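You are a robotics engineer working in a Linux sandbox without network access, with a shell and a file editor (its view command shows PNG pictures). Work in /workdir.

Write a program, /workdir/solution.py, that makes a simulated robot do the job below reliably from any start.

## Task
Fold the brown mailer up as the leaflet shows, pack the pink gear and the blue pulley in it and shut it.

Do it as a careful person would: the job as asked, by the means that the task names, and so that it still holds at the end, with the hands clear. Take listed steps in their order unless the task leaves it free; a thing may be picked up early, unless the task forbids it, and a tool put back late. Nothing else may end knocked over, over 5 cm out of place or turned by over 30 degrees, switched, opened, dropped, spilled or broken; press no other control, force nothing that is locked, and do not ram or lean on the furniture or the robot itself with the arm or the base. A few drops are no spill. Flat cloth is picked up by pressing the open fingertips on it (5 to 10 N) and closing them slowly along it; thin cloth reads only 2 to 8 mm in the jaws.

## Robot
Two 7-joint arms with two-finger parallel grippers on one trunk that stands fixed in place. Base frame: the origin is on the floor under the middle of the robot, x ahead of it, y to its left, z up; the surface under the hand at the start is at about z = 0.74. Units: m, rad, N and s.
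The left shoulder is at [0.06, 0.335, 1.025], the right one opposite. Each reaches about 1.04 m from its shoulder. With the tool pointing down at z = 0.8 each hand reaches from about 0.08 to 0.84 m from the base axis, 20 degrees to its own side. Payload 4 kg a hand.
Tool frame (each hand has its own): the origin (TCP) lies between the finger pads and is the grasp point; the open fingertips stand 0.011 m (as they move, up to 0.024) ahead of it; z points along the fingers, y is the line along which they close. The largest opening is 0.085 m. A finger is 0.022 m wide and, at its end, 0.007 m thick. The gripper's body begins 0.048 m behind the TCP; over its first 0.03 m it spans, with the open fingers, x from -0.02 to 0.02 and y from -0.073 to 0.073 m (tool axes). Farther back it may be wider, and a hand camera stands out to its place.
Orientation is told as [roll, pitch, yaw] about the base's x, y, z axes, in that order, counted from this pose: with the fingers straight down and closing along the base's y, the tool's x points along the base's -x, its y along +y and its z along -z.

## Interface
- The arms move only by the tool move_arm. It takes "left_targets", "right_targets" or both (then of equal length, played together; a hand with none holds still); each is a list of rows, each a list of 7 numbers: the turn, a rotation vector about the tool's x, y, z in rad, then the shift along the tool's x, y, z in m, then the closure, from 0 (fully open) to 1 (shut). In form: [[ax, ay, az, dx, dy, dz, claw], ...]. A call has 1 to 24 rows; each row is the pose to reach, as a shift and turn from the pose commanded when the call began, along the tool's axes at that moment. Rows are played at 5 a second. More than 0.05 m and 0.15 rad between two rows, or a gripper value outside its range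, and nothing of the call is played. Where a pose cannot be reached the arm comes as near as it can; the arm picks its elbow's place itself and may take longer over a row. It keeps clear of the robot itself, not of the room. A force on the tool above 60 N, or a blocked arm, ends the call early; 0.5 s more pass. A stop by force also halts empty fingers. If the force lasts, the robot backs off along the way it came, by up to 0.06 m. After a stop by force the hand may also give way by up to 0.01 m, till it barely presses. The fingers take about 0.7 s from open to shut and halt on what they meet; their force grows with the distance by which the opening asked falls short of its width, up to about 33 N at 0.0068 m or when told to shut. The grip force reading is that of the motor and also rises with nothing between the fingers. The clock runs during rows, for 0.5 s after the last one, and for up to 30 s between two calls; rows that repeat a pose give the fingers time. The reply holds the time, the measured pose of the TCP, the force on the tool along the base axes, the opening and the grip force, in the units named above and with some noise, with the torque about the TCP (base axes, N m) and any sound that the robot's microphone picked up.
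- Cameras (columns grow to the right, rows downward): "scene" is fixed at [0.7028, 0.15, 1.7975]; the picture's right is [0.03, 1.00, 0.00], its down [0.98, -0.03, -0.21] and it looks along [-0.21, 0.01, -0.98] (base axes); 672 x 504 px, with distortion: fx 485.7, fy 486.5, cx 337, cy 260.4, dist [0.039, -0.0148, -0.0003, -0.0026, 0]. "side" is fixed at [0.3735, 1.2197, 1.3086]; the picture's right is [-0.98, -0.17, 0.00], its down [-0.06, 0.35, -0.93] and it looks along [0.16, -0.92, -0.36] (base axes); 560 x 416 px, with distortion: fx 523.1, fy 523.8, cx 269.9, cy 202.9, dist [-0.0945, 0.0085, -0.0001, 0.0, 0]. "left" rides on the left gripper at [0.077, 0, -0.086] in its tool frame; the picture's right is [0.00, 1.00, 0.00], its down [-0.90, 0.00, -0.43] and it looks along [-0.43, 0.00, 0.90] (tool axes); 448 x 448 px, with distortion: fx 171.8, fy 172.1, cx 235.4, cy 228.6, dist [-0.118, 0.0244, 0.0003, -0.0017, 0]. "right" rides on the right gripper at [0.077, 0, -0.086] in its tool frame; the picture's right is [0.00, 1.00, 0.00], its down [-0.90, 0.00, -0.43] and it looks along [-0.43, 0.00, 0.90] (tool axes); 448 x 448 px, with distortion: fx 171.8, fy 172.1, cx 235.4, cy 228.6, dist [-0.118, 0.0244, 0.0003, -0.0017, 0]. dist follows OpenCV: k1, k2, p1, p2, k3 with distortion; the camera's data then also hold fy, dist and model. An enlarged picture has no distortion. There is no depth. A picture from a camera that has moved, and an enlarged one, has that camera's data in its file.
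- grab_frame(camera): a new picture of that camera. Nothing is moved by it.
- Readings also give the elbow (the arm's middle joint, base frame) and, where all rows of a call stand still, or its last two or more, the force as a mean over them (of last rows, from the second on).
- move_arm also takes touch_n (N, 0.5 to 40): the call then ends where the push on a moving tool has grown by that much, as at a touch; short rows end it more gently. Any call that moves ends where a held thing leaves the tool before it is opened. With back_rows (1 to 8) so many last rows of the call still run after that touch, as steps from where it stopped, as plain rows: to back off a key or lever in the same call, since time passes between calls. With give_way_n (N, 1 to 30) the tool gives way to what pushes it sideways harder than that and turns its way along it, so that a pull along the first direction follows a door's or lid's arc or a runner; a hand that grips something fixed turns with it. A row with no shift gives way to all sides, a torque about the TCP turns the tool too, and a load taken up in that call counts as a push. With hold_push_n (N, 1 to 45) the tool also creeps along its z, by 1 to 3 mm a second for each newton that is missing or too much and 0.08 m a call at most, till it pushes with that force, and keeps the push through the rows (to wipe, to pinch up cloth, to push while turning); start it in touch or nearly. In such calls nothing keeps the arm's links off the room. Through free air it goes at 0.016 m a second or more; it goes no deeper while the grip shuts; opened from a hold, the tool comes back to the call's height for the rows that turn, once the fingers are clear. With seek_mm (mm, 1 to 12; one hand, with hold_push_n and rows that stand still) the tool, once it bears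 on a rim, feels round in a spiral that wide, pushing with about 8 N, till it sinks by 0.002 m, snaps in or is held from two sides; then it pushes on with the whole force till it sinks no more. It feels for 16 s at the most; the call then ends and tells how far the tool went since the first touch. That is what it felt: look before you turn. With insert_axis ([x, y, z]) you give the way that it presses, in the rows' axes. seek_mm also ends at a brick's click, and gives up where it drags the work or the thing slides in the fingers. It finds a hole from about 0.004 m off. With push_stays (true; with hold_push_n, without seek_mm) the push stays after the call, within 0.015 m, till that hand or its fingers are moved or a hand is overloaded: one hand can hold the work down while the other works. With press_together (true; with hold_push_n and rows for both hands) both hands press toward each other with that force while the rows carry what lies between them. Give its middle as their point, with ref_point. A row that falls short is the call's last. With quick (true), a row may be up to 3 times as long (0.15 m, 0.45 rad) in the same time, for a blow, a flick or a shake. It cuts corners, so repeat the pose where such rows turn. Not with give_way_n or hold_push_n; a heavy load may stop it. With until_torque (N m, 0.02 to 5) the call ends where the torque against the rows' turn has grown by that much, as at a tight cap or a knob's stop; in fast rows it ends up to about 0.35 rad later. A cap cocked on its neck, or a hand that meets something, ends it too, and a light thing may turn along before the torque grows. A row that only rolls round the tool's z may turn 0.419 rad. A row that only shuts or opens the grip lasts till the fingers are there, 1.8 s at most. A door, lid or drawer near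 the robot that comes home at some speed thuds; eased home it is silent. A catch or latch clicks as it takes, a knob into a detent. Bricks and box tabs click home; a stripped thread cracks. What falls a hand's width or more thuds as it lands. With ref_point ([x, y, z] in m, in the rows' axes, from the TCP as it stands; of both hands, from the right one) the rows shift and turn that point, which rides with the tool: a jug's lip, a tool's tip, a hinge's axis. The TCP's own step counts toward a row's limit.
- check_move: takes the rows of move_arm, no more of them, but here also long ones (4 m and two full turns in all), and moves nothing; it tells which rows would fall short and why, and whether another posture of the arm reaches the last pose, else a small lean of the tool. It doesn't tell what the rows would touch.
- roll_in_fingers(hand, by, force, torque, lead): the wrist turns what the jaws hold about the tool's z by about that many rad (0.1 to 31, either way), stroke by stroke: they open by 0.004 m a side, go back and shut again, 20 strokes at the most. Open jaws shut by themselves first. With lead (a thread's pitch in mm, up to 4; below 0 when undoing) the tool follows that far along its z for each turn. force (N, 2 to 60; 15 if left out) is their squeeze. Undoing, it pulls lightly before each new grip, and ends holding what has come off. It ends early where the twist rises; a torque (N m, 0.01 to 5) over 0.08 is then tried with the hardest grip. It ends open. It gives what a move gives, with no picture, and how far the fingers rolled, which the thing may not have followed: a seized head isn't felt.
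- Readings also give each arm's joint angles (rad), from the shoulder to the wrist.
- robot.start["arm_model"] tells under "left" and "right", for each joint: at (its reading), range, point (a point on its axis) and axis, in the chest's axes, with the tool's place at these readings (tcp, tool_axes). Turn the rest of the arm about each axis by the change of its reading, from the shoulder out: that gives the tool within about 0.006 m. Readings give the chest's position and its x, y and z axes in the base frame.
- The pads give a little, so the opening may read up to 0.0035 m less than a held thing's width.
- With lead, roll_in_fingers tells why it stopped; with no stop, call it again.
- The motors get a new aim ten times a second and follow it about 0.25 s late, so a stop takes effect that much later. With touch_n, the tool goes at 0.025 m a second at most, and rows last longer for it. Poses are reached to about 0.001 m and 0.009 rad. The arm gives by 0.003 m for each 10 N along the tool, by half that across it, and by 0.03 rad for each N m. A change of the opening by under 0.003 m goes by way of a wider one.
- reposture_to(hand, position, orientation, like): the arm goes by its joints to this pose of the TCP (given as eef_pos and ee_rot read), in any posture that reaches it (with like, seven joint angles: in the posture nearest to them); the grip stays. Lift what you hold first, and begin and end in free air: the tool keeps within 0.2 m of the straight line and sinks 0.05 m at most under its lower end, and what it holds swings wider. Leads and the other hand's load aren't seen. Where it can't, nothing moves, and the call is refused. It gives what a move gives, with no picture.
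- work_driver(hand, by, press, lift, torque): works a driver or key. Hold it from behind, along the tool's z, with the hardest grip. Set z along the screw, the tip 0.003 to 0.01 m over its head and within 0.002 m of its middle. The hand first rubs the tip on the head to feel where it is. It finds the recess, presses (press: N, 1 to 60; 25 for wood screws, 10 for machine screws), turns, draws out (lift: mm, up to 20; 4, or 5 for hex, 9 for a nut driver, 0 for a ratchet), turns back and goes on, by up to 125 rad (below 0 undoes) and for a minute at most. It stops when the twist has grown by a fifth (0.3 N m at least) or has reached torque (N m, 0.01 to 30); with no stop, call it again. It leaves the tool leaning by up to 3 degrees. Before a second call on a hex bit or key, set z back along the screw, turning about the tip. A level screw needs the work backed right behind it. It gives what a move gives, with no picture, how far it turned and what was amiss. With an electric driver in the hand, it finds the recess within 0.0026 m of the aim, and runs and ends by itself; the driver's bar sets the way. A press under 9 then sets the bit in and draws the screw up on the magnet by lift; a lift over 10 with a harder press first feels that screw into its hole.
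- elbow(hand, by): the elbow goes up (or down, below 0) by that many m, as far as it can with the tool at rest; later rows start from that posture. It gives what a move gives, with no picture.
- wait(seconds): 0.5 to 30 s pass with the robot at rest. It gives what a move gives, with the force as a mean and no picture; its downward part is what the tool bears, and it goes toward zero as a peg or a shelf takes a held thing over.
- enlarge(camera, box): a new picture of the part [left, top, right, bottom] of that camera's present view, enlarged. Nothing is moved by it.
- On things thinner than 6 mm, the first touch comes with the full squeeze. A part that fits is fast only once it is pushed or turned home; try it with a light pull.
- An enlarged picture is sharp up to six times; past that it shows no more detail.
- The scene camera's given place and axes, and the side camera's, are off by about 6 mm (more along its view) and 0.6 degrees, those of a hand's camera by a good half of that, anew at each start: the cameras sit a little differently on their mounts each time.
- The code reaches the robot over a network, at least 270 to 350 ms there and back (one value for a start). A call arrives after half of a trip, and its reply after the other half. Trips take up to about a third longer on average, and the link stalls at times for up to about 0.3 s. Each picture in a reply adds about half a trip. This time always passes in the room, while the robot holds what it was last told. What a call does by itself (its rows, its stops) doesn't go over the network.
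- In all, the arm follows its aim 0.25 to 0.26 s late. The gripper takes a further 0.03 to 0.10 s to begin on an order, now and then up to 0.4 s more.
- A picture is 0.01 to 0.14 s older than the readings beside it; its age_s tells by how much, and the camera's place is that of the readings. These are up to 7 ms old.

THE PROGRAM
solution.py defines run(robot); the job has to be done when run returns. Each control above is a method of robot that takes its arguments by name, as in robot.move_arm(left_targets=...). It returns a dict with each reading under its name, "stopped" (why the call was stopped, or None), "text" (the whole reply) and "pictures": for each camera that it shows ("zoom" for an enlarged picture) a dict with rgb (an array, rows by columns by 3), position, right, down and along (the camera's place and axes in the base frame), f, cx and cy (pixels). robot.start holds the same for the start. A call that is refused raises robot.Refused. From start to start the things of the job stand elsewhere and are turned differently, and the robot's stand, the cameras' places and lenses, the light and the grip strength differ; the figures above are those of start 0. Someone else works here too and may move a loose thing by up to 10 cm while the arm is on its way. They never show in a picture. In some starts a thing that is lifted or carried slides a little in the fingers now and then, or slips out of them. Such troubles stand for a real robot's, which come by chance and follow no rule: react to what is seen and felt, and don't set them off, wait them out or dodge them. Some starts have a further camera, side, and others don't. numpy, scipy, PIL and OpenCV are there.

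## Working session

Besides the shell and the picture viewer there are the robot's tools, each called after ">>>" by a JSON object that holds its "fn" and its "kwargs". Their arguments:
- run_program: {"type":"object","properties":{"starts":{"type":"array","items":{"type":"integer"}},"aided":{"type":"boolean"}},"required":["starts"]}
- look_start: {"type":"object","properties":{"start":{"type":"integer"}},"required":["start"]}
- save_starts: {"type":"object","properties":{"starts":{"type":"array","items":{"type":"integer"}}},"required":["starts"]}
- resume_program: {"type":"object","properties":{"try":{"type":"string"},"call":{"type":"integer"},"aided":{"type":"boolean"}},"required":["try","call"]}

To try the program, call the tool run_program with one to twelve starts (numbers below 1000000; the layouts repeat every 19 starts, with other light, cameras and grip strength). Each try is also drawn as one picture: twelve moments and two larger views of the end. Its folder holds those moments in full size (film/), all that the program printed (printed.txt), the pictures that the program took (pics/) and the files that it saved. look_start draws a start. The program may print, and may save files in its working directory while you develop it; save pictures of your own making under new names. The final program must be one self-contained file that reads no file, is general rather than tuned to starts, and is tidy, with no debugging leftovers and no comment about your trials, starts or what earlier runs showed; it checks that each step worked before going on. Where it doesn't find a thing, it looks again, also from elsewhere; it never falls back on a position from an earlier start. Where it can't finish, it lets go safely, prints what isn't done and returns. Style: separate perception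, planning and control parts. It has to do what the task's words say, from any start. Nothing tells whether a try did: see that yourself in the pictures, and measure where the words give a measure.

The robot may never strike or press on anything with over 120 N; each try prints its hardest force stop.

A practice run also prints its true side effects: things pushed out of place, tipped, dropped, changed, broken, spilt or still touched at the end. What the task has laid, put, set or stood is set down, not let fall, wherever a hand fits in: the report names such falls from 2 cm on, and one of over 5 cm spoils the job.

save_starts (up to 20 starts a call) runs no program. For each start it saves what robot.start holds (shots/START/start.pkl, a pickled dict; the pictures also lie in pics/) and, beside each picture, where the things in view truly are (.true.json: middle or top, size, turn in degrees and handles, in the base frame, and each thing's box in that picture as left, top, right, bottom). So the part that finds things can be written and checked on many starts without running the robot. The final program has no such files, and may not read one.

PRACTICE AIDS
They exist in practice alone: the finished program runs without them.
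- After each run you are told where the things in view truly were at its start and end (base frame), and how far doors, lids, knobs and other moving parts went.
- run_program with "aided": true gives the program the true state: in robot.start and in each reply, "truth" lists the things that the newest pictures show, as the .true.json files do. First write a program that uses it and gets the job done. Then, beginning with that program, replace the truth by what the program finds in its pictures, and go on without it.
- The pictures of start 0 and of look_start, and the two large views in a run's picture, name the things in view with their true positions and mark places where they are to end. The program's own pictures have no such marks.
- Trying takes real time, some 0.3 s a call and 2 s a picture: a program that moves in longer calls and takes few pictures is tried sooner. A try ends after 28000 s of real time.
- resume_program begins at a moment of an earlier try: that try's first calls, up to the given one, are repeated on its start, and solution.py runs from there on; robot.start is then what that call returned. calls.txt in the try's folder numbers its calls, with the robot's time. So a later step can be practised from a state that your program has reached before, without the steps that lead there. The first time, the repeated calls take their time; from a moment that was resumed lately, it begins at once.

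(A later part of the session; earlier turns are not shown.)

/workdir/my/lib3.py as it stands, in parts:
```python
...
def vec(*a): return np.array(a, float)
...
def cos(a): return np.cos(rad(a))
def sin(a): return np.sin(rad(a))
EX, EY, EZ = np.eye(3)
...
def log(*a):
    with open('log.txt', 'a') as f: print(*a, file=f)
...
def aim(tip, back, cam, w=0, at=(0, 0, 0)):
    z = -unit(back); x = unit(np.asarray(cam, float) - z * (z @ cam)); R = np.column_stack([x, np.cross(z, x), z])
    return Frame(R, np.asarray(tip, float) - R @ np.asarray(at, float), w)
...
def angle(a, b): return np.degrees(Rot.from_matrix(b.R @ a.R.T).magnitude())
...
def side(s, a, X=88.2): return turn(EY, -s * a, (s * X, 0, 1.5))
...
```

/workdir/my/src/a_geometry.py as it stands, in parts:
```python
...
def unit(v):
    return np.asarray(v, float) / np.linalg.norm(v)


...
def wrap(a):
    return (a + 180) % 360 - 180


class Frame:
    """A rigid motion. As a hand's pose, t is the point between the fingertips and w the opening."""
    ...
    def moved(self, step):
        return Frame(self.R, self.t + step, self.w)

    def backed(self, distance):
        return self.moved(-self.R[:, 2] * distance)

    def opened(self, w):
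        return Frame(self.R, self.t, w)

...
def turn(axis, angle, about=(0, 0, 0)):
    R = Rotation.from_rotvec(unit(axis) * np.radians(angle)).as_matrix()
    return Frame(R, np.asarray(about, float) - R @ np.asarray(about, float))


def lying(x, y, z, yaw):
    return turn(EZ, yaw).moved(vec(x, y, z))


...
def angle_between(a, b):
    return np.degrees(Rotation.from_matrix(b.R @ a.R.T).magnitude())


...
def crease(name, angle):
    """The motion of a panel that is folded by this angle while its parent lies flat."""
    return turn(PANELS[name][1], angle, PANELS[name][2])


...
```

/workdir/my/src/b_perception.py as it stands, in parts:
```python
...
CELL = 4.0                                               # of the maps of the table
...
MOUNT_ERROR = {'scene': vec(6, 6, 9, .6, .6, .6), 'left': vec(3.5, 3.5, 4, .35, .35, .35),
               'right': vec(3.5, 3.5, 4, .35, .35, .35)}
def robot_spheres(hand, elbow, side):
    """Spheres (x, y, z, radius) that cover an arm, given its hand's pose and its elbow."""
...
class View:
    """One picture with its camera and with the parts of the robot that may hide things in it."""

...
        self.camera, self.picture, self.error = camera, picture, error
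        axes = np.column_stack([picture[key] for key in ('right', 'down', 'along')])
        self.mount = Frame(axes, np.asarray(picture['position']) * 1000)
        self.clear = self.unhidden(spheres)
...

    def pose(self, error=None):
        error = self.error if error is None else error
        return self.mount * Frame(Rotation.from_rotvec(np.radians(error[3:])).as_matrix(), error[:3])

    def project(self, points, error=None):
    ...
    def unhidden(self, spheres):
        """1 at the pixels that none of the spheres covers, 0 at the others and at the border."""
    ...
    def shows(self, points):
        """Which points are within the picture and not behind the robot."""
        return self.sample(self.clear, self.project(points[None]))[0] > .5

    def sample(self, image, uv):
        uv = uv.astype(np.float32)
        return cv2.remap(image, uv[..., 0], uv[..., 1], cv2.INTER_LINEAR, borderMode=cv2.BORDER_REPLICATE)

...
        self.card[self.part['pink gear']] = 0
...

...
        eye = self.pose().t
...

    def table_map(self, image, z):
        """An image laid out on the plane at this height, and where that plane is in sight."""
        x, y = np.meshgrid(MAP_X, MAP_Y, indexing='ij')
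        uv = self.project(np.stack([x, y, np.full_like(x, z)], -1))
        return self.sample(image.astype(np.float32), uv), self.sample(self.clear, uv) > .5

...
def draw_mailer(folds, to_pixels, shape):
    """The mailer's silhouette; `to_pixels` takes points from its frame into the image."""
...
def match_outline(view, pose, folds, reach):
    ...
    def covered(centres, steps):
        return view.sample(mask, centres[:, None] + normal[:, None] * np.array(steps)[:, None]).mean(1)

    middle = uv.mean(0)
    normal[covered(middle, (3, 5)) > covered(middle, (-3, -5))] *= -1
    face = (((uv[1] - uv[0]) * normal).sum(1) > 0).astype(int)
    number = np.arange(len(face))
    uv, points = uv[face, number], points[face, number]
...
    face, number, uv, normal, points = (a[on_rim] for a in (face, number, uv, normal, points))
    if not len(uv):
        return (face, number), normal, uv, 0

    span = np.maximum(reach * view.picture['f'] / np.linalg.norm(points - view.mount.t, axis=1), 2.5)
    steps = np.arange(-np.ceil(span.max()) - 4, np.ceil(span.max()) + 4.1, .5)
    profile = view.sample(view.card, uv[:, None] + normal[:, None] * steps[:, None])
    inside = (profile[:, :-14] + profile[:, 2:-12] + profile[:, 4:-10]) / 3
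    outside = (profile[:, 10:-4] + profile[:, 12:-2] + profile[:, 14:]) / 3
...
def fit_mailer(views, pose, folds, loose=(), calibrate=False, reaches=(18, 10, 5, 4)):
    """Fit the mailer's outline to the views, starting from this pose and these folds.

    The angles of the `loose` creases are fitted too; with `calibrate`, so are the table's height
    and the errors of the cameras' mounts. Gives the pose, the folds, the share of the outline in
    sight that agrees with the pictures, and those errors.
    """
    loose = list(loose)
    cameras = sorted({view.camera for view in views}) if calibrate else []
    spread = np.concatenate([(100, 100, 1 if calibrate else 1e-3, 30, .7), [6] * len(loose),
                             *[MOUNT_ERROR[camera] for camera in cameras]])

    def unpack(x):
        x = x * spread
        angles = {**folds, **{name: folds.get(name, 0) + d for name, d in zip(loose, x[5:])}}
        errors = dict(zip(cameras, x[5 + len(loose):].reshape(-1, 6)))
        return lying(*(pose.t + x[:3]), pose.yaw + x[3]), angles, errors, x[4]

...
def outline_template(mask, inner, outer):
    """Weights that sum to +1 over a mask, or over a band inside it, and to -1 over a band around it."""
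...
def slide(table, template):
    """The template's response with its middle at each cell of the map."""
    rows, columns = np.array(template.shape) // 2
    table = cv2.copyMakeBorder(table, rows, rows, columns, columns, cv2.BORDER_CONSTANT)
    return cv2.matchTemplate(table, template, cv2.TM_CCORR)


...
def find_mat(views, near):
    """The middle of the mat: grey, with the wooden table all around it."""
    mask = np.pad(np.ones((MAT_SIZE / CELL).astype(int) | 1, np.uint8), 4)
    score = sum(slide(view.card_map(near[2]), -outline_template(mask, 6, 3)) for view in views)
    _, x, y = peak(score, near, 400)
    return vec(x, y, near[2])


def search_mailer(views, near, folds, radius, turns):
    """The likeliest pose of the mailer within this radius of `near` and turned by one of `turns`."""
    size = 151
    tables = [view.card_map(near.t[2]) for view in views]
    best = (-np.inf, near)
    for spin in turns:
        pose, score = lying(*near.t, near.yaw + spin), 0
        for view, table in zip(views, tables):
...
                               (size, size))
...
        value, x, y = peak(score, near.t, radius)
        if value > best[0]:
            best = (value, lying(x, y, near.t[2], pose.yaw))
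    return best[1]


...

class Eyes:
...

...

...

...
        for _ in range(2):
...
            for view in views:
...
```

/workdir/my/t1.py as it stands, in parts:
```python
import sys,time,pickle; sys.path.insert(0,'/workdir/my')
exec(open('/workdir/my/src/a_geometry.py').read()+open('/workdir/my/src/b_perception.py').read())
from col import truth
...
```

View /workdir/my/m1.png

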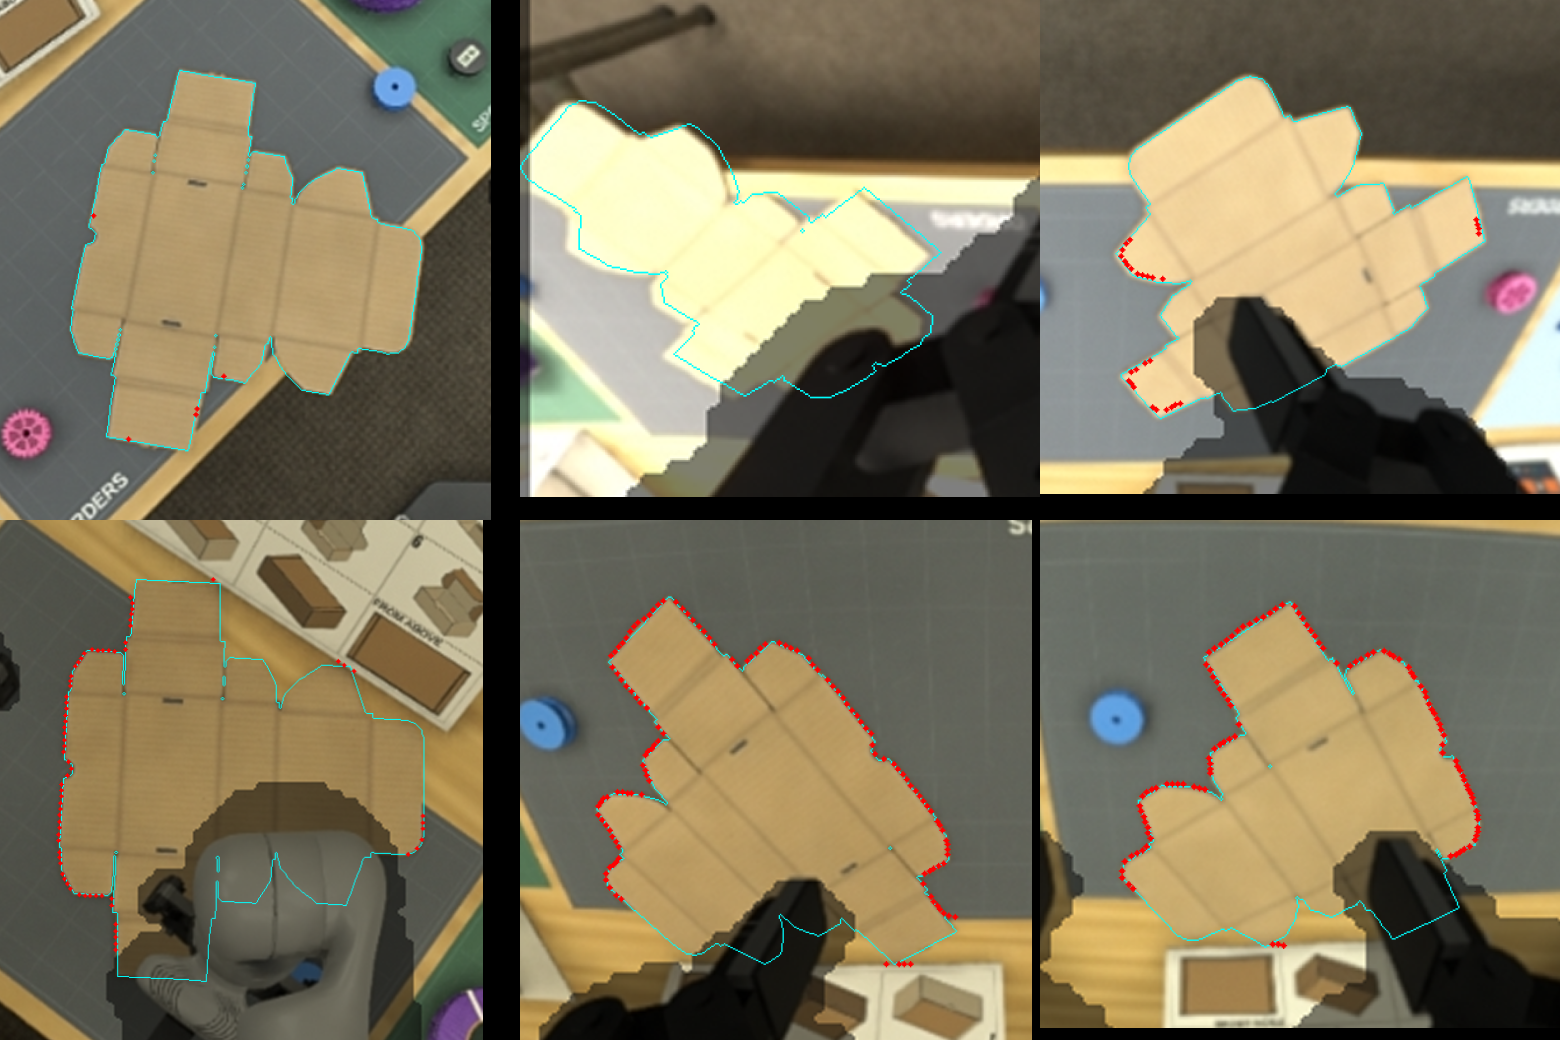

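```bash
cd /workdir; python3 - <<'E'
p='my/src/b_perception.py'; s=open(p).read()
a=s.index('    def __init__(self, camera'); b=s.index('    def pose(self')
s=s[:a]+'''    def __init__(self, camera, picture, spheres, error, mat):
        self.camera, self.picture, self.error = camera, picture, error
        axes = np.column_stack([picture[key] for key in ('right', 'down', 'along')])
        self.mount = Frame(axes, np.asarray(picture['position']) * 1000)
        self.clear = self.unhidden(spheres)
        self.classify(mat)

'''+s[b:]
a=s.index('    def balance(self'); b=s.index('    def table_map(self')
s=s[:a]+'''    def classify(self, mat):
        """Tell card, gear and pulley by their colours, taking the mat around this point as grey."""
        rgb = cv2.GaussianBlur(self.picture['rgb'].astype(np.float32), (0, 0), 0.7)
        red, green, blue = np.moveaxis(np.log(rgb + 4), 2, 0)
        warmth, greenness = red - blue, green - (red + blue) / 2
        x, y = np.meshgrid(np.linspace(-190, 190, 45), np.linspace(-300, 300, 63))
        uv = self.project(mat + np.stack([x, y, 0 * x], -1))
        warm, tint = self.sample(warmth, uv), self.sample(greenness, uv)
        grey = (self.sample(self.clear, uv) > .5) & (abs(warm - .09) < .27) & (abs(tint - .04) < .06)
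        cast = (np.percentile(warm[grey], 35), np.median(tint[grey])) if grey.sum() > 30 else (.09, .04)
        warmth, greenness = warmth - cast[0], greenness - cast[1]
        self.part = {'pink gear': (greenness < -.22) & (warmth > .15),
                     'blue pulley': (warmth < -.55) & (greenness > -.2)}
        glare = np.clip((rgb[..., 0] - 240) / 12, 0, 1)
        self.card = np.clip(warmth / (.5 - .28 * glare), 0, 1).astype(np.float32)
        self.card[self.part['pink gear']] = 0
        self.mat = mat

    def on_table(self, points):
        """Where the lines of sight through these points meet the table."""
        eye = self.pose().t
        rays = points - eye
        return eye + rays * ((self.mat[2] - eye[2]) / np.minimum(rays[:, 2:], -5))

'''+s[b:]
s=s.replace('''    on_rim = (covered(uv, (2, 4, 6)) < .15) & (covered(uv, (-2, -4)) > .9) & view.shows(points)
''','''    over_mat = (abs(view.on_table(points) - view.mat)[:, :2] < MAT_SIZE / 2 - 8).all(1)
    on_rim = (covered(uv, (2, 4, 6)) < .15) & (covered(uv, (-2, -4)) > .9) & view.shows(points) & over_mat
''')
s=s.replace('''            def to_cells(points, eye=view.pose().t):
                rays = pose(points) - eye
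                ground = eye + rays * ((near.t[2] - eye[2]) / np.minimum(rays[:, 2:], -30))
                return (ground - near.t)[:, 1::-1] / CELL + size // 2
            score = score + slide(table, outline_template(draw_mailer(folds, to_cells, (size, size)), 10, 6))
''','''            mask = draw_mailer(folds, lambda p: (view.on_table(pose(p)) - near.t)[:, 1::-1] / CELL + size // 2,
                               (size, size))
            score = score + slide(table, outline_template(mask, 10, 6))
''')
s=s.replace("(100, 100, 3 if calibrate else 1e-3, 30, .7)","(100, 100, 1 if calibrate else 1e-3, 30, .7)")
s+='''class Eyes:
    """Takes pictures and keeps what is known about the mat and the cameras' mounts."""

    def __init__(self, robot, arms):
        self.robot, self.arms = robot, arms
        self.mat = vec(550, 0, 740)
        self.errors = {camera: np.zeros(6) for camera in MOUNT_ERROR}

    def views(self, cameras=('scene', 'left', 'right')):
        pictures = {camera: self.robot.grab_frame(camera=camera)['pictures'][camera] for camera in cameras}
        spheres = np.vstack([robot_spheres(self.arms.measured(s), self.arms.elbow(s), s) for s in SIDES])
        return [View(camera, picture, spheres, self.errors[camera], self.mat) for camera, picture in pictures.items()]

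    def take_bearings(self, views):
        for _ in range(2):
            self.mat = find_mat(views, self.mat)
            for view in views:
                view.classify(self.mat)


'''
open(p,'w').write(s)
E
cd my/src; cat > c_planning.py <<'E'
# ======================================================================================
# Planning: hand poses, in the mailer's frame unless a function says otherwise
# ======================================================================================

TIP = vec(11, 7.5)                                       # half the width and thickness of the shut fingertips
OFF_LID = turn(EX, 6, (0, -8, 40))                       # keeps the wrist clear of the upright lid
SQUARE = -90                                             # the mailer's yaw with its front toward the robot


def pointing(tip, back, camera, w=0, at=(0, 0, 0)):
    """The hand with its point `at` on `tip`, its wrist toward `back` and its camera toward `camera`."""
    z = -unit(back)
    x = unit(camera - z * (z @ camera))
    R = np.column_stack([x, np.cross(z, x), z])
    return Frame(R, np.asarray(tip, float) - R @ np.asarray(at, float), w)


def touching(point, normal, back, camera):
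    """The shut fingers with their foremost corner on a surface that has this normal."""
    facing = np.clip(pointing(point, back, camera).R.T @ normal / .2, -1, 1)
    return pointing(point, back, camera, 0, at=(*(-TIP * facing[:2]), 0))


def pushing(panel, x, y, gap, back, camera):
    """The shut fingers `gap` off the outer face of a panel, at the point (x, y) of the flat blank."""
    return touching(panel((x, y, -gap)), -panel.R[:, 2], back, camera)


def straddling(a, b, back, camera):
    """The open fingers with their tips on the points a and b."""
    axis = np.cross(camera, b - a)
    return pointing((a + b) / 2, axis * np.sign(axis @ back), camera, np.linalg.norm(b - a))


def outward(s, lean):
    return vec(s * sin(lean), 0, cos(lean))


def rolled(s, angle, edge):
    """The mailer with side s raised, tipped about a line `edge` to the other side of its middle."""
    return turn(EY, -s * angle, (-s * edge, 0, 1.5))


def hand_yaw(s, angle):
    """In the base frame: the camera's side of a hand that is turned inward from the robot by this angle."""
    return vec(-cos(angle), s * sin(angle), 0)


def standing_by(s, mat):
    """In the base frame: beside the mat, where the arm hides nothing on it."""
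    return pointing((400, mat[1] / 2 - s * 330, mat[2] + 250), EZ, hand_yaw(s, 10), 60)


def surveying(s):
    return pointing((s * 200, -25, 150), outward(s, 30), -EY)


def pressing(s, point):
    """In the base frame: the shut fingers on a level surface, leaning to their own side."""
    return touching(point, EZ, vec(0, -s * sin(36), cos(36)), hand_yaw(s, 15))


def prying_pose(blank, mat):
    """In the base frame: which hand is to raise the front wall, and how the blank has to lie for it."""
    s = RIGHT if abs(wrap(blank.yaw)) <= 90 else LEFT
    yaw = SQUARE + s * np.clip(s * wrap(blank.yaw - SQUARE - 90 * s) + 90, 65, 100)
    middle = vec(min(mat[0] - 30, mat[0] / 2 + 285), mat[1], mat[2])
    return s, lying(*(middle - turn(EZ, yaw)(BLANK_MIDDLE)), yaw)


def turned(pose, angle):
    """In the base frame: the blank turned about its middle."""
    return pose * turn(EZ, angle, BLANK_MIDDLE)


def working_pose(mat):
    """In the base frame: where the mailer stands once its back wall is up."""
    return lying(max(475, mat[0] - 125), mat[1], mat[2], SQUARE)


def parking_place(s, mat):
    """In the base frame: the mat's far corner."""
    return vec(min(mat[0] + 155, 790), mat[1] - s * 255, mat[2])


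def in_the_way(part, blank, goal, mat):
    """In the base frame: whether the turning blank or the hands beside it could touch a part."""
    middles = np.linspace(blank(BLANK_MIDDLE), goal(BLANK_MIDDLE), 9)
    swept = np.linalg.norm((middles - part)[:, :2], axis=1).min() < BLANK_RADIUS + PART_WIDTH / 2 + 8
    beside = abs(part[1] - mat[1]) < 285 and part[0] < max(working_pose(mat).t[0] + 100, middles[-1, 0] + 130)
    return swept or beside


def prying(s, y, z, lean=0, depth=0):
    """The fingers' flat side against the front wall's edge, which meets it `depth` behind the tip."""
    return pointing((s * 27, y, z), vec(0, -sin(lean), cos(lean)), EY, at=(TIP[0], 0, -depth))


def front_edge(angle, press):
    return -FLOOR_Y - WALL * cos(angle) + press, WALL * sin(angle)


def on_front(s, angle, gap=0):
    return pushing(crease('front', angle), s * 27, -FLOOR_Y - 42, gap, vec(0, -sin(32), cos(32)), EY)


def front_grip(s, angle, w=0):
    return crease('front', angle) * pointing((s * 45, -FLOOR_Y - 31, CARD / 2), -EY, -s * EX, w)


def back_grip(s, angle, w=0):
    return crease('back', angle) * pointing((s * 64, FLOOR_Y + 33, CARD / 2), vec(s * cos(25), sin(25), 0), EY, w)


def side_grip(s, w=0, z=30):
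    return OFF_LID * pointing((s * 85, -8, z), EZ, -EY, w)


def on_ear(s, wall, wall_angle, angle, gap=0):
    panel = crease(wall, wall_angle) * crease((wall + ' ear', s), angle)
    return pushing(panel, s * (EAR_X + 32), 80 if wall == 'back' else -80, gap, outward(s, 50), -EY)


def side_frame(s, outer, bend):
    """The inner wall of a side that is raised by `outer` and bent over its top by `bend`."""
    return crease(('outer', s), outer) * crease(('top', s), min(bend, 90)) * crease(('inner', s), max(bend - 90, 0))


def inner_grip(s, outer, bend=0, w=0):
    return side_frame(s, outer, bend) * pointing((s * 165, 0, CARD / 2), s * EX, -EY, w)


def on_inner(s, outer, bend, gap=0, lean=50):
    return OFF_LID * pushing(side_frame(s, outer, bend), s * (INNER_X + 34), -8, gap, outward(s, lean), -EY)


def beside_wall(s, x, z, lean, w):
    """The open hand over a side, with the tip of its outer finger at (x, z)."""
    return OFF_LID * pointing((s * x, -8, z), outward(s, lean), -EY, w, at=(0, -s * w / 2, 0))


def over_ridge(s, slope, reach):
    """One finger holds the outer wall upright; the other bears on the inner wall, which points at `slope`."""
    outer = vec(s * (OUTER_X + 2.5), -8, 32)
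    inner = vec(s * (85.7 + reach * cos(slope) + 2 * sin(slope)), -8, 66.3 + reach * sin(slope) - 2 * cos(slope))
    return OFF_LID * straddling(outer, inner, outward(s, 40), -EY)


def part_grip(place, camera, w):
    """In the base frame: the fingers around a part that stands at this place."""
    return pointing(place + 4 * EZ, EZ * cos(10) + camera * sin(10), camera, w)


def packed_grip(s, w):
    """The fingers around a part in the mailer; they lean inward to clear the side wall."""
    place = vec(s * 30, 14 if s == LEFT else -9, CARD)
    return turn(EY, -s * 11, place - s * EX * PART_WIDTH / 2) * part_grip(place + .5 * EZ, -EY, w)


def clearance(hand, points):
    spheres = robot_spheres(hand, hand((0, 0, -400)), LEFT)[:-9]
    return (np.linalg.norm(points[:, None] - spheres[:, :3], axis=2) - spheres[:, 3]).min()


def best_camera_side(s, place, mailer_points):
    """In the base frame: how to turn the hand so that it picks a part up without touching the mailer."""
    sides = [hand_yaw(s, angle) for angle in (0, 35, 70, 180, 145, 215, 250, 105)]
    room = [min(clearance(part_grip(place, side, 72), mailer_points), 5) for side in sides]
    return sides[int(np.argmax(room))]


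def lid_frame(angle=0):
    return crease('back', 89) * crease('lid', angle)


def lid_grip(s, w=0):
    return lid_frame() * pointing((s * 62, 178, CARD / 2), vec(s * cos(25), sin(25), 0), EY, w)


def on_wing(s, angle, gap=0):
    swing = np.interp(angle, (0, 90, 170), (-10, 0, 25))
    back = vec(s * cos(20) * cos(swing), sin(20), cos(20) * sin(swing))
    return lid_frame() * pushing(crease(('wing', s), angle), s * (WING_X + 32), 175, gap, back, EY)


def over_wing(s, angle, reach, gap=1):
    """One finger behind the lid and one on the wing, which is folded by this angle."""
    hand = straddling(vec(s * (WING_X - reach), 186, -gap),
                      crease(('wing', s), angle)((s * (WING_X + reach), 186, -gap)), s * EX, EY)
    return lid_frame() * turn(np.cross(EY, hand.R[:, 2]), 12, hand.t) * hand


def wing_grip(s, lid=0, w=0):
    return lid_frame(lid) * pointing((s * 59, 186, CARD), vec(s * cos(12), sin(12), 0), EY, w)


def on_tuck(s, lid, angle, gap=0):
    return pushing(lid_frame(lid) * crease('tuck', angle), -s * 14, LID_Y + 30, gap, outward(s, 48), -EY)


def on_lid(s, lid, gap=0):
    return pushing(lid_frame(lid), 0, 192, gap, outward(s, 30), -EY)


E
cat > d_control.py <<'E'
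# ======================================================================================
# Control: the two arms, in the base frame
# ======================================================================================

FINGERS_DOWN = np.diag([-1.0, 1.0, -1.0])
MAX_OPENING = 85.0


class Setback(Exception):
    """A step did not work out."""


def tip_ahead(w):
    """How far the fingertips stand ahead of the TCP at this opening."""
    return np.sqrt(57.5 ** 2 - (max(w, 0) / 2 - 5.7) ** 2) - 33.5


def tcp(hand):
    return hand.backed(tip_ahead(hand.w)).t / 1000


def tilt_to(back):
    axis = np.cross(EZ, back)
    return turn(axis, np.degrees(np.arccos(np.clip(back[2], -1, 1)))).R if axis @ axis > 1e-12 else np.eye(3)


def wrist_blend(s, a, b, share):
    """A pose between a and b that turns the wrist the way round that its joint allows."""
    def twist(hand):
        camera = tilt_to(-hand.R[:, 2]).T @ hand.R[:, 0]
        return (np.degrees(np.arctan2(s * camera[1], -camera[0])) + 45) % 360 - 45

    back = unit(-a.R[:, 2] * (1 - share) - b.R[:, 2] * share)
    R = tilt_to(back) @ turn(EZ, -s * (twist(a) * (1 - share) + twist(b) * share)).R @ FINGERS_DOWN
    return Frame(R, a.t + (b.t - a.t) * share, a.w + (b.w - a.w) * share)


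def twist_between(s, a, b):
    poses = [wrist_blend(s, a, b, share) for share in np.linspace(0, 1, 7)]
    return 6 * max(angle_between(p, q) for p, q in zip(poses, poses[1:]))


class Arms:
    """Plays ways of hand poses. `aim` holds the pose that each hand was last told."""

    def __init__(self, robot):
        self.robot, self.reading = robot, robot.start
        self.clicks = 0
        self.aim = {s: Frame(w=min(self.opening(s), MAX_OPENING)) for s in SIDES}
        self.settle(*SIDES)

    def value(self, s, name):
        return np.asarray(self.reading[f'{NAME[s]}_{name}'], float)

    def opening(self, s):
        return float(self.value(s, 'opening')) * 1000

    def force(self, s):
        return self.value(s, 'force')

    def elbow(self, s):
        return self.value(s, 'elbow') * 1000

    def measured(self, s):
        R = Rotation.from_euler('xyz', self.value(s, 'ee_rot')).as_matrix() @ FINGERS_DOWN
        w = self.opening(s)
        return Frame(R, self.value(s, 'eef_pos') * 1000 + R[:, 2] * tip_ahead(w), w)

    def settle(self, *sides):
        """Take the measured poses as the commanded ones, as is true of a hand that touches nothing."""
        for s in sides:
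            hand, w = self.measured(s), self.aim[s].w
            self.aim[s] = hand.backed(tip_ahead(hand.w) - tip_ahead(w)).opened(w)

    def leaning_on(self, s, hand, force):
        """The pose to command so that the springy arm bears this force with its hand at `hand`."""
        reach = unit((hand.t - (60, -335 * s, 0)) * (1, 1, 0))
        give = np.diag([.72, .72, .52]) + .17 * (np.outer(reach, EZ) + np.outer(EZ, reach))
        return hand.moved(-give @ force)

    def take(self, reply):
        self.reading = reply
        self.clicks += 'click' in reply['text']

    def wait(self, seconds):
        self.take(self.robot.wait(seconds=seconds))

    def move(self, ways, step=40, spin=7.5):
        """Play the hands' ways together, waypoint by waypoint, by at most `step` and `spin` a row."""
        rows = {s: [] for s in ways}
        for i in range(max(map(len, ways.values()))):
            legs = {s: (rows[s][-1] if rows[s] else self.aim[s], way[min(i, len(way) - 1)]) for s, way in ways.items()}
            count = int(np.ceil(max(max(1, np.linalg.norm(b.t - a.t) / step, twist_between(s, a, b) / spin,
                                        abs(b.w - a.w) / 25) for s, (a, b) in legs.items()) - 1e-6))
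            for s, (a, b) in legs.items():
                rows[s] += [wrist_blend(s, a, b, (j + 1) / count) for j in range(count)]
        done, total = 0, len(next(iter(rows.values())))
        while done < total:
            done += self.play({s: row[done:done + 24] for s, row in rows.items()})

    def play(self, rows):
        """One call of the robot. Gives the number of rows that are done with."""
        targets = {}
        for s, poses in rows.items():
            start, axes = tcp(self.aim[s]), self.aim[s].R.T
            targets[f'{NAME[s]}_targets'] = [
                [*Rotation.from_matrix(axes @ hand.R @ axes @ axes.T).as_rotvec().tolist(),
                 *(axes @ (tcp(hand) - start)).tolist(), float(np.clip(1 - hand.w / MAX_OPENING, 0, 1))]
                for hand in poses]
        try:
            self.take(self.robot.move_arm(**targets))
        except self.robot.Refused as refusal:
            raise Setback(f'a move was refused: {refusal}') from None
        stop, count = self.reading['stopped'], len(next(iter(rows.values())))
        if stop:
            row = re.search(r'row (\d+)', stop)
            count = min(count, int(row.group(1))) if row else count
        for s, poses in rows.items():
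            self.aim[s] = poses[count - 1]
        short = [s for s in rows if np.linalg.norm(self.measured(s).t - self.aim[s].t) > 30
                 or angle_between(self.measured(s), self.aim[s]) > 9]
        if stop or short:
            self.settle(*rows)
        if stop and 'left the tool' in stop:
            return max(count - 1, 1)
        if stop or short:
            raise Setback(stop or f'the {NAME[short[0]]} hand fell short of its pose')
        return count


E
python3 - <<'E'
import re
p='/workdir/my/src/d_control.py'; s=open(p).read()
s=s.replace("Rotation.from_matrix(axes @ hand.R @ axes @ axes.T)","Rotation.from_matrix(axes @ hand.R)")
open(p,'w').write(s)
E
grep -h "stopped" /workdir/runs/04[0-4]*/log.txt | cut -c1-220 | sort | uniq -c | head; cat /workdir/runs/020*/log.txt | head -12 | cut -c1-150
```

```text
      1   stopped: stopped in row 2 (right hand): the held thing left the tool; the commanded pose is now the measured one
      1   stopped: stopped in row 4 (left hand): the held thing left the tool; the commanded pose is now the measured one
      1   stopped: stopped in row 6 (right hand): the force on the tool passed its limit at 62 N (the readings are from after the stop); the commanded pose is now the me
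      1   stopped: stopped in row 8 (left hand): the held thing left the tool; the commanded pose is now the measured one
hold n8 l[20 6 5] F[-1 2 29] m[0 0 1] -0 0 | 
edge n10 r[25 -123 0] F[1 -14 5] m[0 0 1] -0 0 | 
pried n11 r[25 -116 29] F[0 -13 3] m[0 0 1] -0 0 | fw=28
free n12 r[25 -132 6] F[-1 -0 0] m[0 0 1] -0 0 | fw=8
edge2 n13 r[26 -123 0] F[3 -10 2] m[0 0 1] -0 0 | fw=8
pried2 n14 r[25 -100 28] F[-1 -4 -2] m[0 0 1] -0 0 | fw=45
push n15 r[24 -73 36] F[-1 -4 1] m[0 0 1] -0 0 | fw=76
y-48 n16 r[24 -62 37] F[1 -5 3] m[0 0 1] -0 0 | fw=92
 back n17 r[25 -83 36] F[0 -1 -0] m[0 0 1] -0 0 | fw=68
y-42 n18 r[25 -54 36] F[-1 -4 0] m[0 0 1] -0 0 | fw=104
 back n19 r[25 -83 36] F[-0 -0 -0] m[0 0 1] -0 0 | fw=68
y-38 n20 r[25 -52 35] F[0 -4 -1] m[0 0 1] -0 0 | fw=109
```

```bash
cd /workdir && ls -la my my/src && cat my/src/a_geometry.py
```

```text
my:
total 3716
drwxr-xr-x 3 agent agent    4096 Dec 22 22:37 .
drwxr-xr-x 7 agent agent    4096 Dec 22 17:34 ..
-rw-r--r-- 1 agent agent    1368 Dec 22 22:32 col.py
-rw-r--r-- 1 agent agent    1254 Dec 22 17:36 e1.py
-rw-r--r-- 1 agent agent    1130 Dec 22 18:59 e10.py
-rw-r--r-- 1 agent agent     546 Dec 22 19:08 e11.py
-rw-r--r-- 1 agent agent     980 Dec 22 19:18 e12.py
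-rw-r--r-- 1 agent agent    1686 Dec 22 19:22 e13.py
-rw-r--r-- 1 agent agent    2106 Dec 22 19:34 e14.py
-rw-r--r-- 1 agent agent     483 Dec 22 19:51 e15.py
-rw-r--r-- 1 agent agent     395 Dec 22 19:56 e16.py
-rw-r--r-- 1 agent agent     642 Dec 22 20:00 e17.py
-rw-r--r-- 1 agent agent     754 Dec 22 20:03 e18.py
-rw-r--r-- 1 agent agent     220 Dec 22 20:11 e19.py
-rw-r--r-- 1 agent agent    1721 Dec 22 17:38 e2.py
-rw-r--r-- 1 agent agent     327 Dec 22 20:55 e20.py
-rw-r--r-- 1 agent agent     888 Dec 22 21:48 e21.py
-rw-r--r-- 1 agent agent     917 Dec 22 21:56 e22.py
-rw-r--r-- 1 agent agent     677 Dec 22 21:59 e23.py
-rw-r--r-- 1 agent agent     581 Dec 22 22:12 e24.py
-rw-r--r-- 1 agent agent     180 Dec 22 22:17 e25.py
-rw-r--r-- 1 agent agent     543 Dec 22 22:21 e26.py
-rw-r--r-- 1 agent agent    1354 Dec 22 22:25 e27.py
-rw-r--r-- 1 agent agent    1554 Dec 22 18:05 e3.py
-rw-r--r-- 1 agent agent    1114 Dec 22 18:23 e4.py
-rw-r--r-- 1 agent agent    1011 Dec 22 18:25 e5.py
-rw-r--r-- 1 agent agent    1204 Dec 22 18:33 e6.py
-rw-r--r-- 1 agent agent    1416 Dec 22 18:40 e7.py
-rw-r--r-- 1 agent agent     988 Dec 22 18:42 e8.py
-rw-r--r-- 1 agent agent    1068 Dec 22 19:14 e9.py
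-rw-r--r-- 1 agent agent     848 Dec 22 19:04 fitc.py
-rw-r--r-- 1 agent agent     986 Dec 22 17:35 geo.py
-rw-r--r-- 1 agent agent      93 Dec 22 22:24 lg.sh
-rw-r--r-- 1 agent agent    4562 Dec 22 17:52 lib0.py
-rw-r--r-- 1 agent agent    7713 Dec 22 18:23 lib1.py
-rw-r--r-- 1 agent agent   10312 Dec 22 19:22 lib2.py
-rw-r--r-- 1 agent agent    9127 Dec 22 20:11 lib3.py
-rw-r--r-- 1 agent agent 1590878 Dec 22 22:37 m1.png
-rw-r--r-- 1 agent agent 1987031 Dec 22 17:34 m2.png
-rw-r--r-- 1 agent agent     677 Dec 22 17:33 mont.py
-rw-r--r-- 1 agent agent     534 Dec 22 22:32 outl.py
-rw-r--r-- 1 agent agent    5290 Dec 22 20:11 s3.py
-rw-r--r-- 1 agent agent    4074 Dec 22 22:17 s4.py
-rw-r--r-- 1 agent agent    2489 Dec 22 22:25 s5.py
-rw-r--r-- 1 agent agent     485 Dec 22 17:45 show.py
drwxr-xr-x 2 agent agent    4096 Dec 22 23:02 src
-rw-r--r-- 1 agent agent    1364 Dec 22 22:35 t1.py
-rw-r--r-- 1 agent agent     600 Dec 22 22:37 t2.py
-rw-r--r-- 1 agent agent     723 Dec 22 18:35 topview.py

my/src:
total 60
drwxr-xr-x 2 agent agent  4096 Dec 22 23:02 .
drwxr-xr-x 3 agent agent  4096 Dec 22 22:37 ..
-rw-r--r-- 1 agent agent  5237 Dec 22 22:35 a_geometry.py
-rw-r--r-- 1 agent agent 16398 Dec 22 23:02 b_perception.py
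-rw-r--r-- 1 agent agent  8275 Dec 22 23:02 c_planning.py
-rw-r--r-- 1 agent agent  5395 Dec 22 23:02 d_control.py
-rw-r--r-- 1 agent agent   771 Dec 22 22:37 overlay.py
"""Fold a roll-end mailer from its blank, pack a gear and a pulley in it and shut it.

Lengths are in mm, angles in degrees and forces in N. The mailer's frame has its origin under the
middle of the floor, X to the right, Y toward the lid and Z up. A side is -1 (left) or +1 (right).

The parts are: geometry, perception, planning (hand poses), control (the arms) and the job itself.
"""
import re

import cv2
import numpy as np
from scipy.optimize import least_squares
from scipy.spatial.transform import Rotation

# ======================================================================================
# Geometry
# ======================================================================================

EX, EY, EZ = np.eye(3)
LEFT, RIGHT = -1, 1
SIDES = (LEFT, RIGHT)
NAME = {LEFT: 'left', RIGHT: 'right'}


def vec(*values):
    return np.array(values, float)


def unit(v):
    return np.asarray(v, float) / np.linalg.norm(v)


def cos(a):
    return np.cos(np.radians(a))


def sin(a):
    return np.sin(np.radians(a))


def wrap(a):
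    return (a + 180) % 360 - 180


class Frame:
    """A rigid motion. As a hand's pose, t is the point between the fingertips and w the opening."""

    def __init__(self, R=np.eye(3), t=(0, 0, 0), w=None):
        self.R, self.t, self.w = np.array(R, float), np.array(t, float), w

    def __mul__(self, other):
        return Frame(self.R @ other.R, self.R @ other.t + self.t, other.w)

    def __call__(self, points):
        return np.asarray(points, float) @ self.R.T + self.t

    def inv(self):
        return Frame(self.R.T, -self.R.T @ self.t)

    def moved(self, step):
        return Frame(self.R, self.t + step, self.w)

    def backed(self, distance):
        return self.moved(-self.R[:, 2] * distance)

    def opened(self, w):
        return Frame(self.R, self.t, w)

    @property
    def yaw(self):
        return np.degrees(np.arctan2(self.R[1, 0], self.R[0, 0]))


def turn(axis, angle, about=(0, 0, 0)):
    R = Rotation.from_rotvec(unit(axis) * np.radians(angle)).as_matrix()
    return Frame(R, np.asarray(about, float) - R @ np.asarray(about, float))


def lying(x, y, z, yaw):
    return turn(EZ, yaw).moved(vec(x, y, z))


def blend(a, b, share):
    spin = Rotation.from_matrix(b.R @ a.R.T).as_rotvec()
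    R = Rotation.from_rotvec(spin * share).as_matrix() @ a.R
    return Frame(R, a.t + (b.t - a.t) * share, a.w + (b.w - a.w) * share)


def angle_between(a, b):
    return np.degrees(Rotation.from_matrix(b.R @ a.R.T).magnitude())


CARD = 3.0
FLOOR_Y, WALL_Y, LID_Y = 51.5, 112.5, 212.1              # creases across the blank
EAR_X, WING_X = 85.0, 77.3                               # creases of the flaps
OUTER_X, TOP_X, INNER_X = 88.2, 149.4, 156.1             # creases of a rolled side
WALL = WALL_Y - FLOOR_Y
BLANK_MIDDLE, BLANK_RADIUS = vec(0, 40, 0), 235          # the circle around the flat blank
MAT_SIZE = vec(410, 640)
PART_HEIGHT, PART_WIDTH = 17.0, 48.0


def make_panels():
    """name -> (parent, crease axis, point on the crease, outline on the flat blank)"""
    def whole(half):
        return half + [(-x, y) for x, y in reversed(half)]

    def across(parent, y, half):
        return parent, EX * np.sign(y), (0, y, CARD / 2), whole(half)

    def along(parent, x, outline):
        return parent, -EY * np.sign(x), (x, 0, CARD / 2), [(np.sign(x) * u, v) for u, v in outline]

    panels = {
        'floor': (None, None, None, whole([(88.2, -51.5), (88.2, 51.5)])),
        'front': across('floor', -FLOOR_Y, [(85, -51.5), (85, -112.6), (10.8, -112.6), (5.5, -103.3)]),
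        'back': across('floor', FLOOR_Y, [(85, 51.5), (85, 112.8)]),
        'lid': across('back', WALL_Y, [(77.7, 112.5), (77.7, 213)]),
        'tuck': across('lid', LID_Y, [(72.5, 212.1), (72.5, 247), (70, 257), (62, 265), (52, 267.7)]),
    }
    ear = [(85, 54.5), (128.3, 55.3), (132.2, 59), (132.2, 94.6), (107.8, 108.9), (85, 110.3)]
    wing = [(77.3, 115.5), (85, 116.5), (95, 120), (112, 135), (129, 158), (129, 188), (77.3, 205.7)]
    for s in SIDES:
        panels['front ear', s] = along('front', s * EAR_X, [(x, -y) for x, y in ear])
        panels['back ear', s] = along('back', s * EAR_X, ear)
        panels['wing', s] = along('lid', s * WING_X, wing)
        panels['outer', s] = along('floor', s * OUTER_X, [(88.2, -53), (150, -53), (150, 53), (88.2, 53)])
        panels['top', s] = along(('outer', s), s * TOP_X,
                                 [(149.4, -48.5), (156.1, -48.2), (156.1, 48.2), (149.4, 48.5)])
        panels['inner', s] = along(('top', s), s * INNER_X,
                                   [(156.1, -48.2), (215.5, -45.7), (215.5, 45.7), (156.1, 48.2)])
    return panels


PANELS = make_panels()


def crease(name, angle):
    """The motion of a panel that is folded by this angle while its parent lies flat."""
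    return turn(PANELS[name][1], angle, PANELS[name][2])


def panel_frames(folds):
    """Where each panel is in the mailer's frame; creases that `folds` doesn't name are flat."""
    frames = {'floor': Frame()}
    for name, (parent, *_) in PANELS.items():
        if parent is not None:
            frames[name] = frames[parent] * crease(name, folds[name]) if folds.get(name) else frames[parent]
    return frames
```

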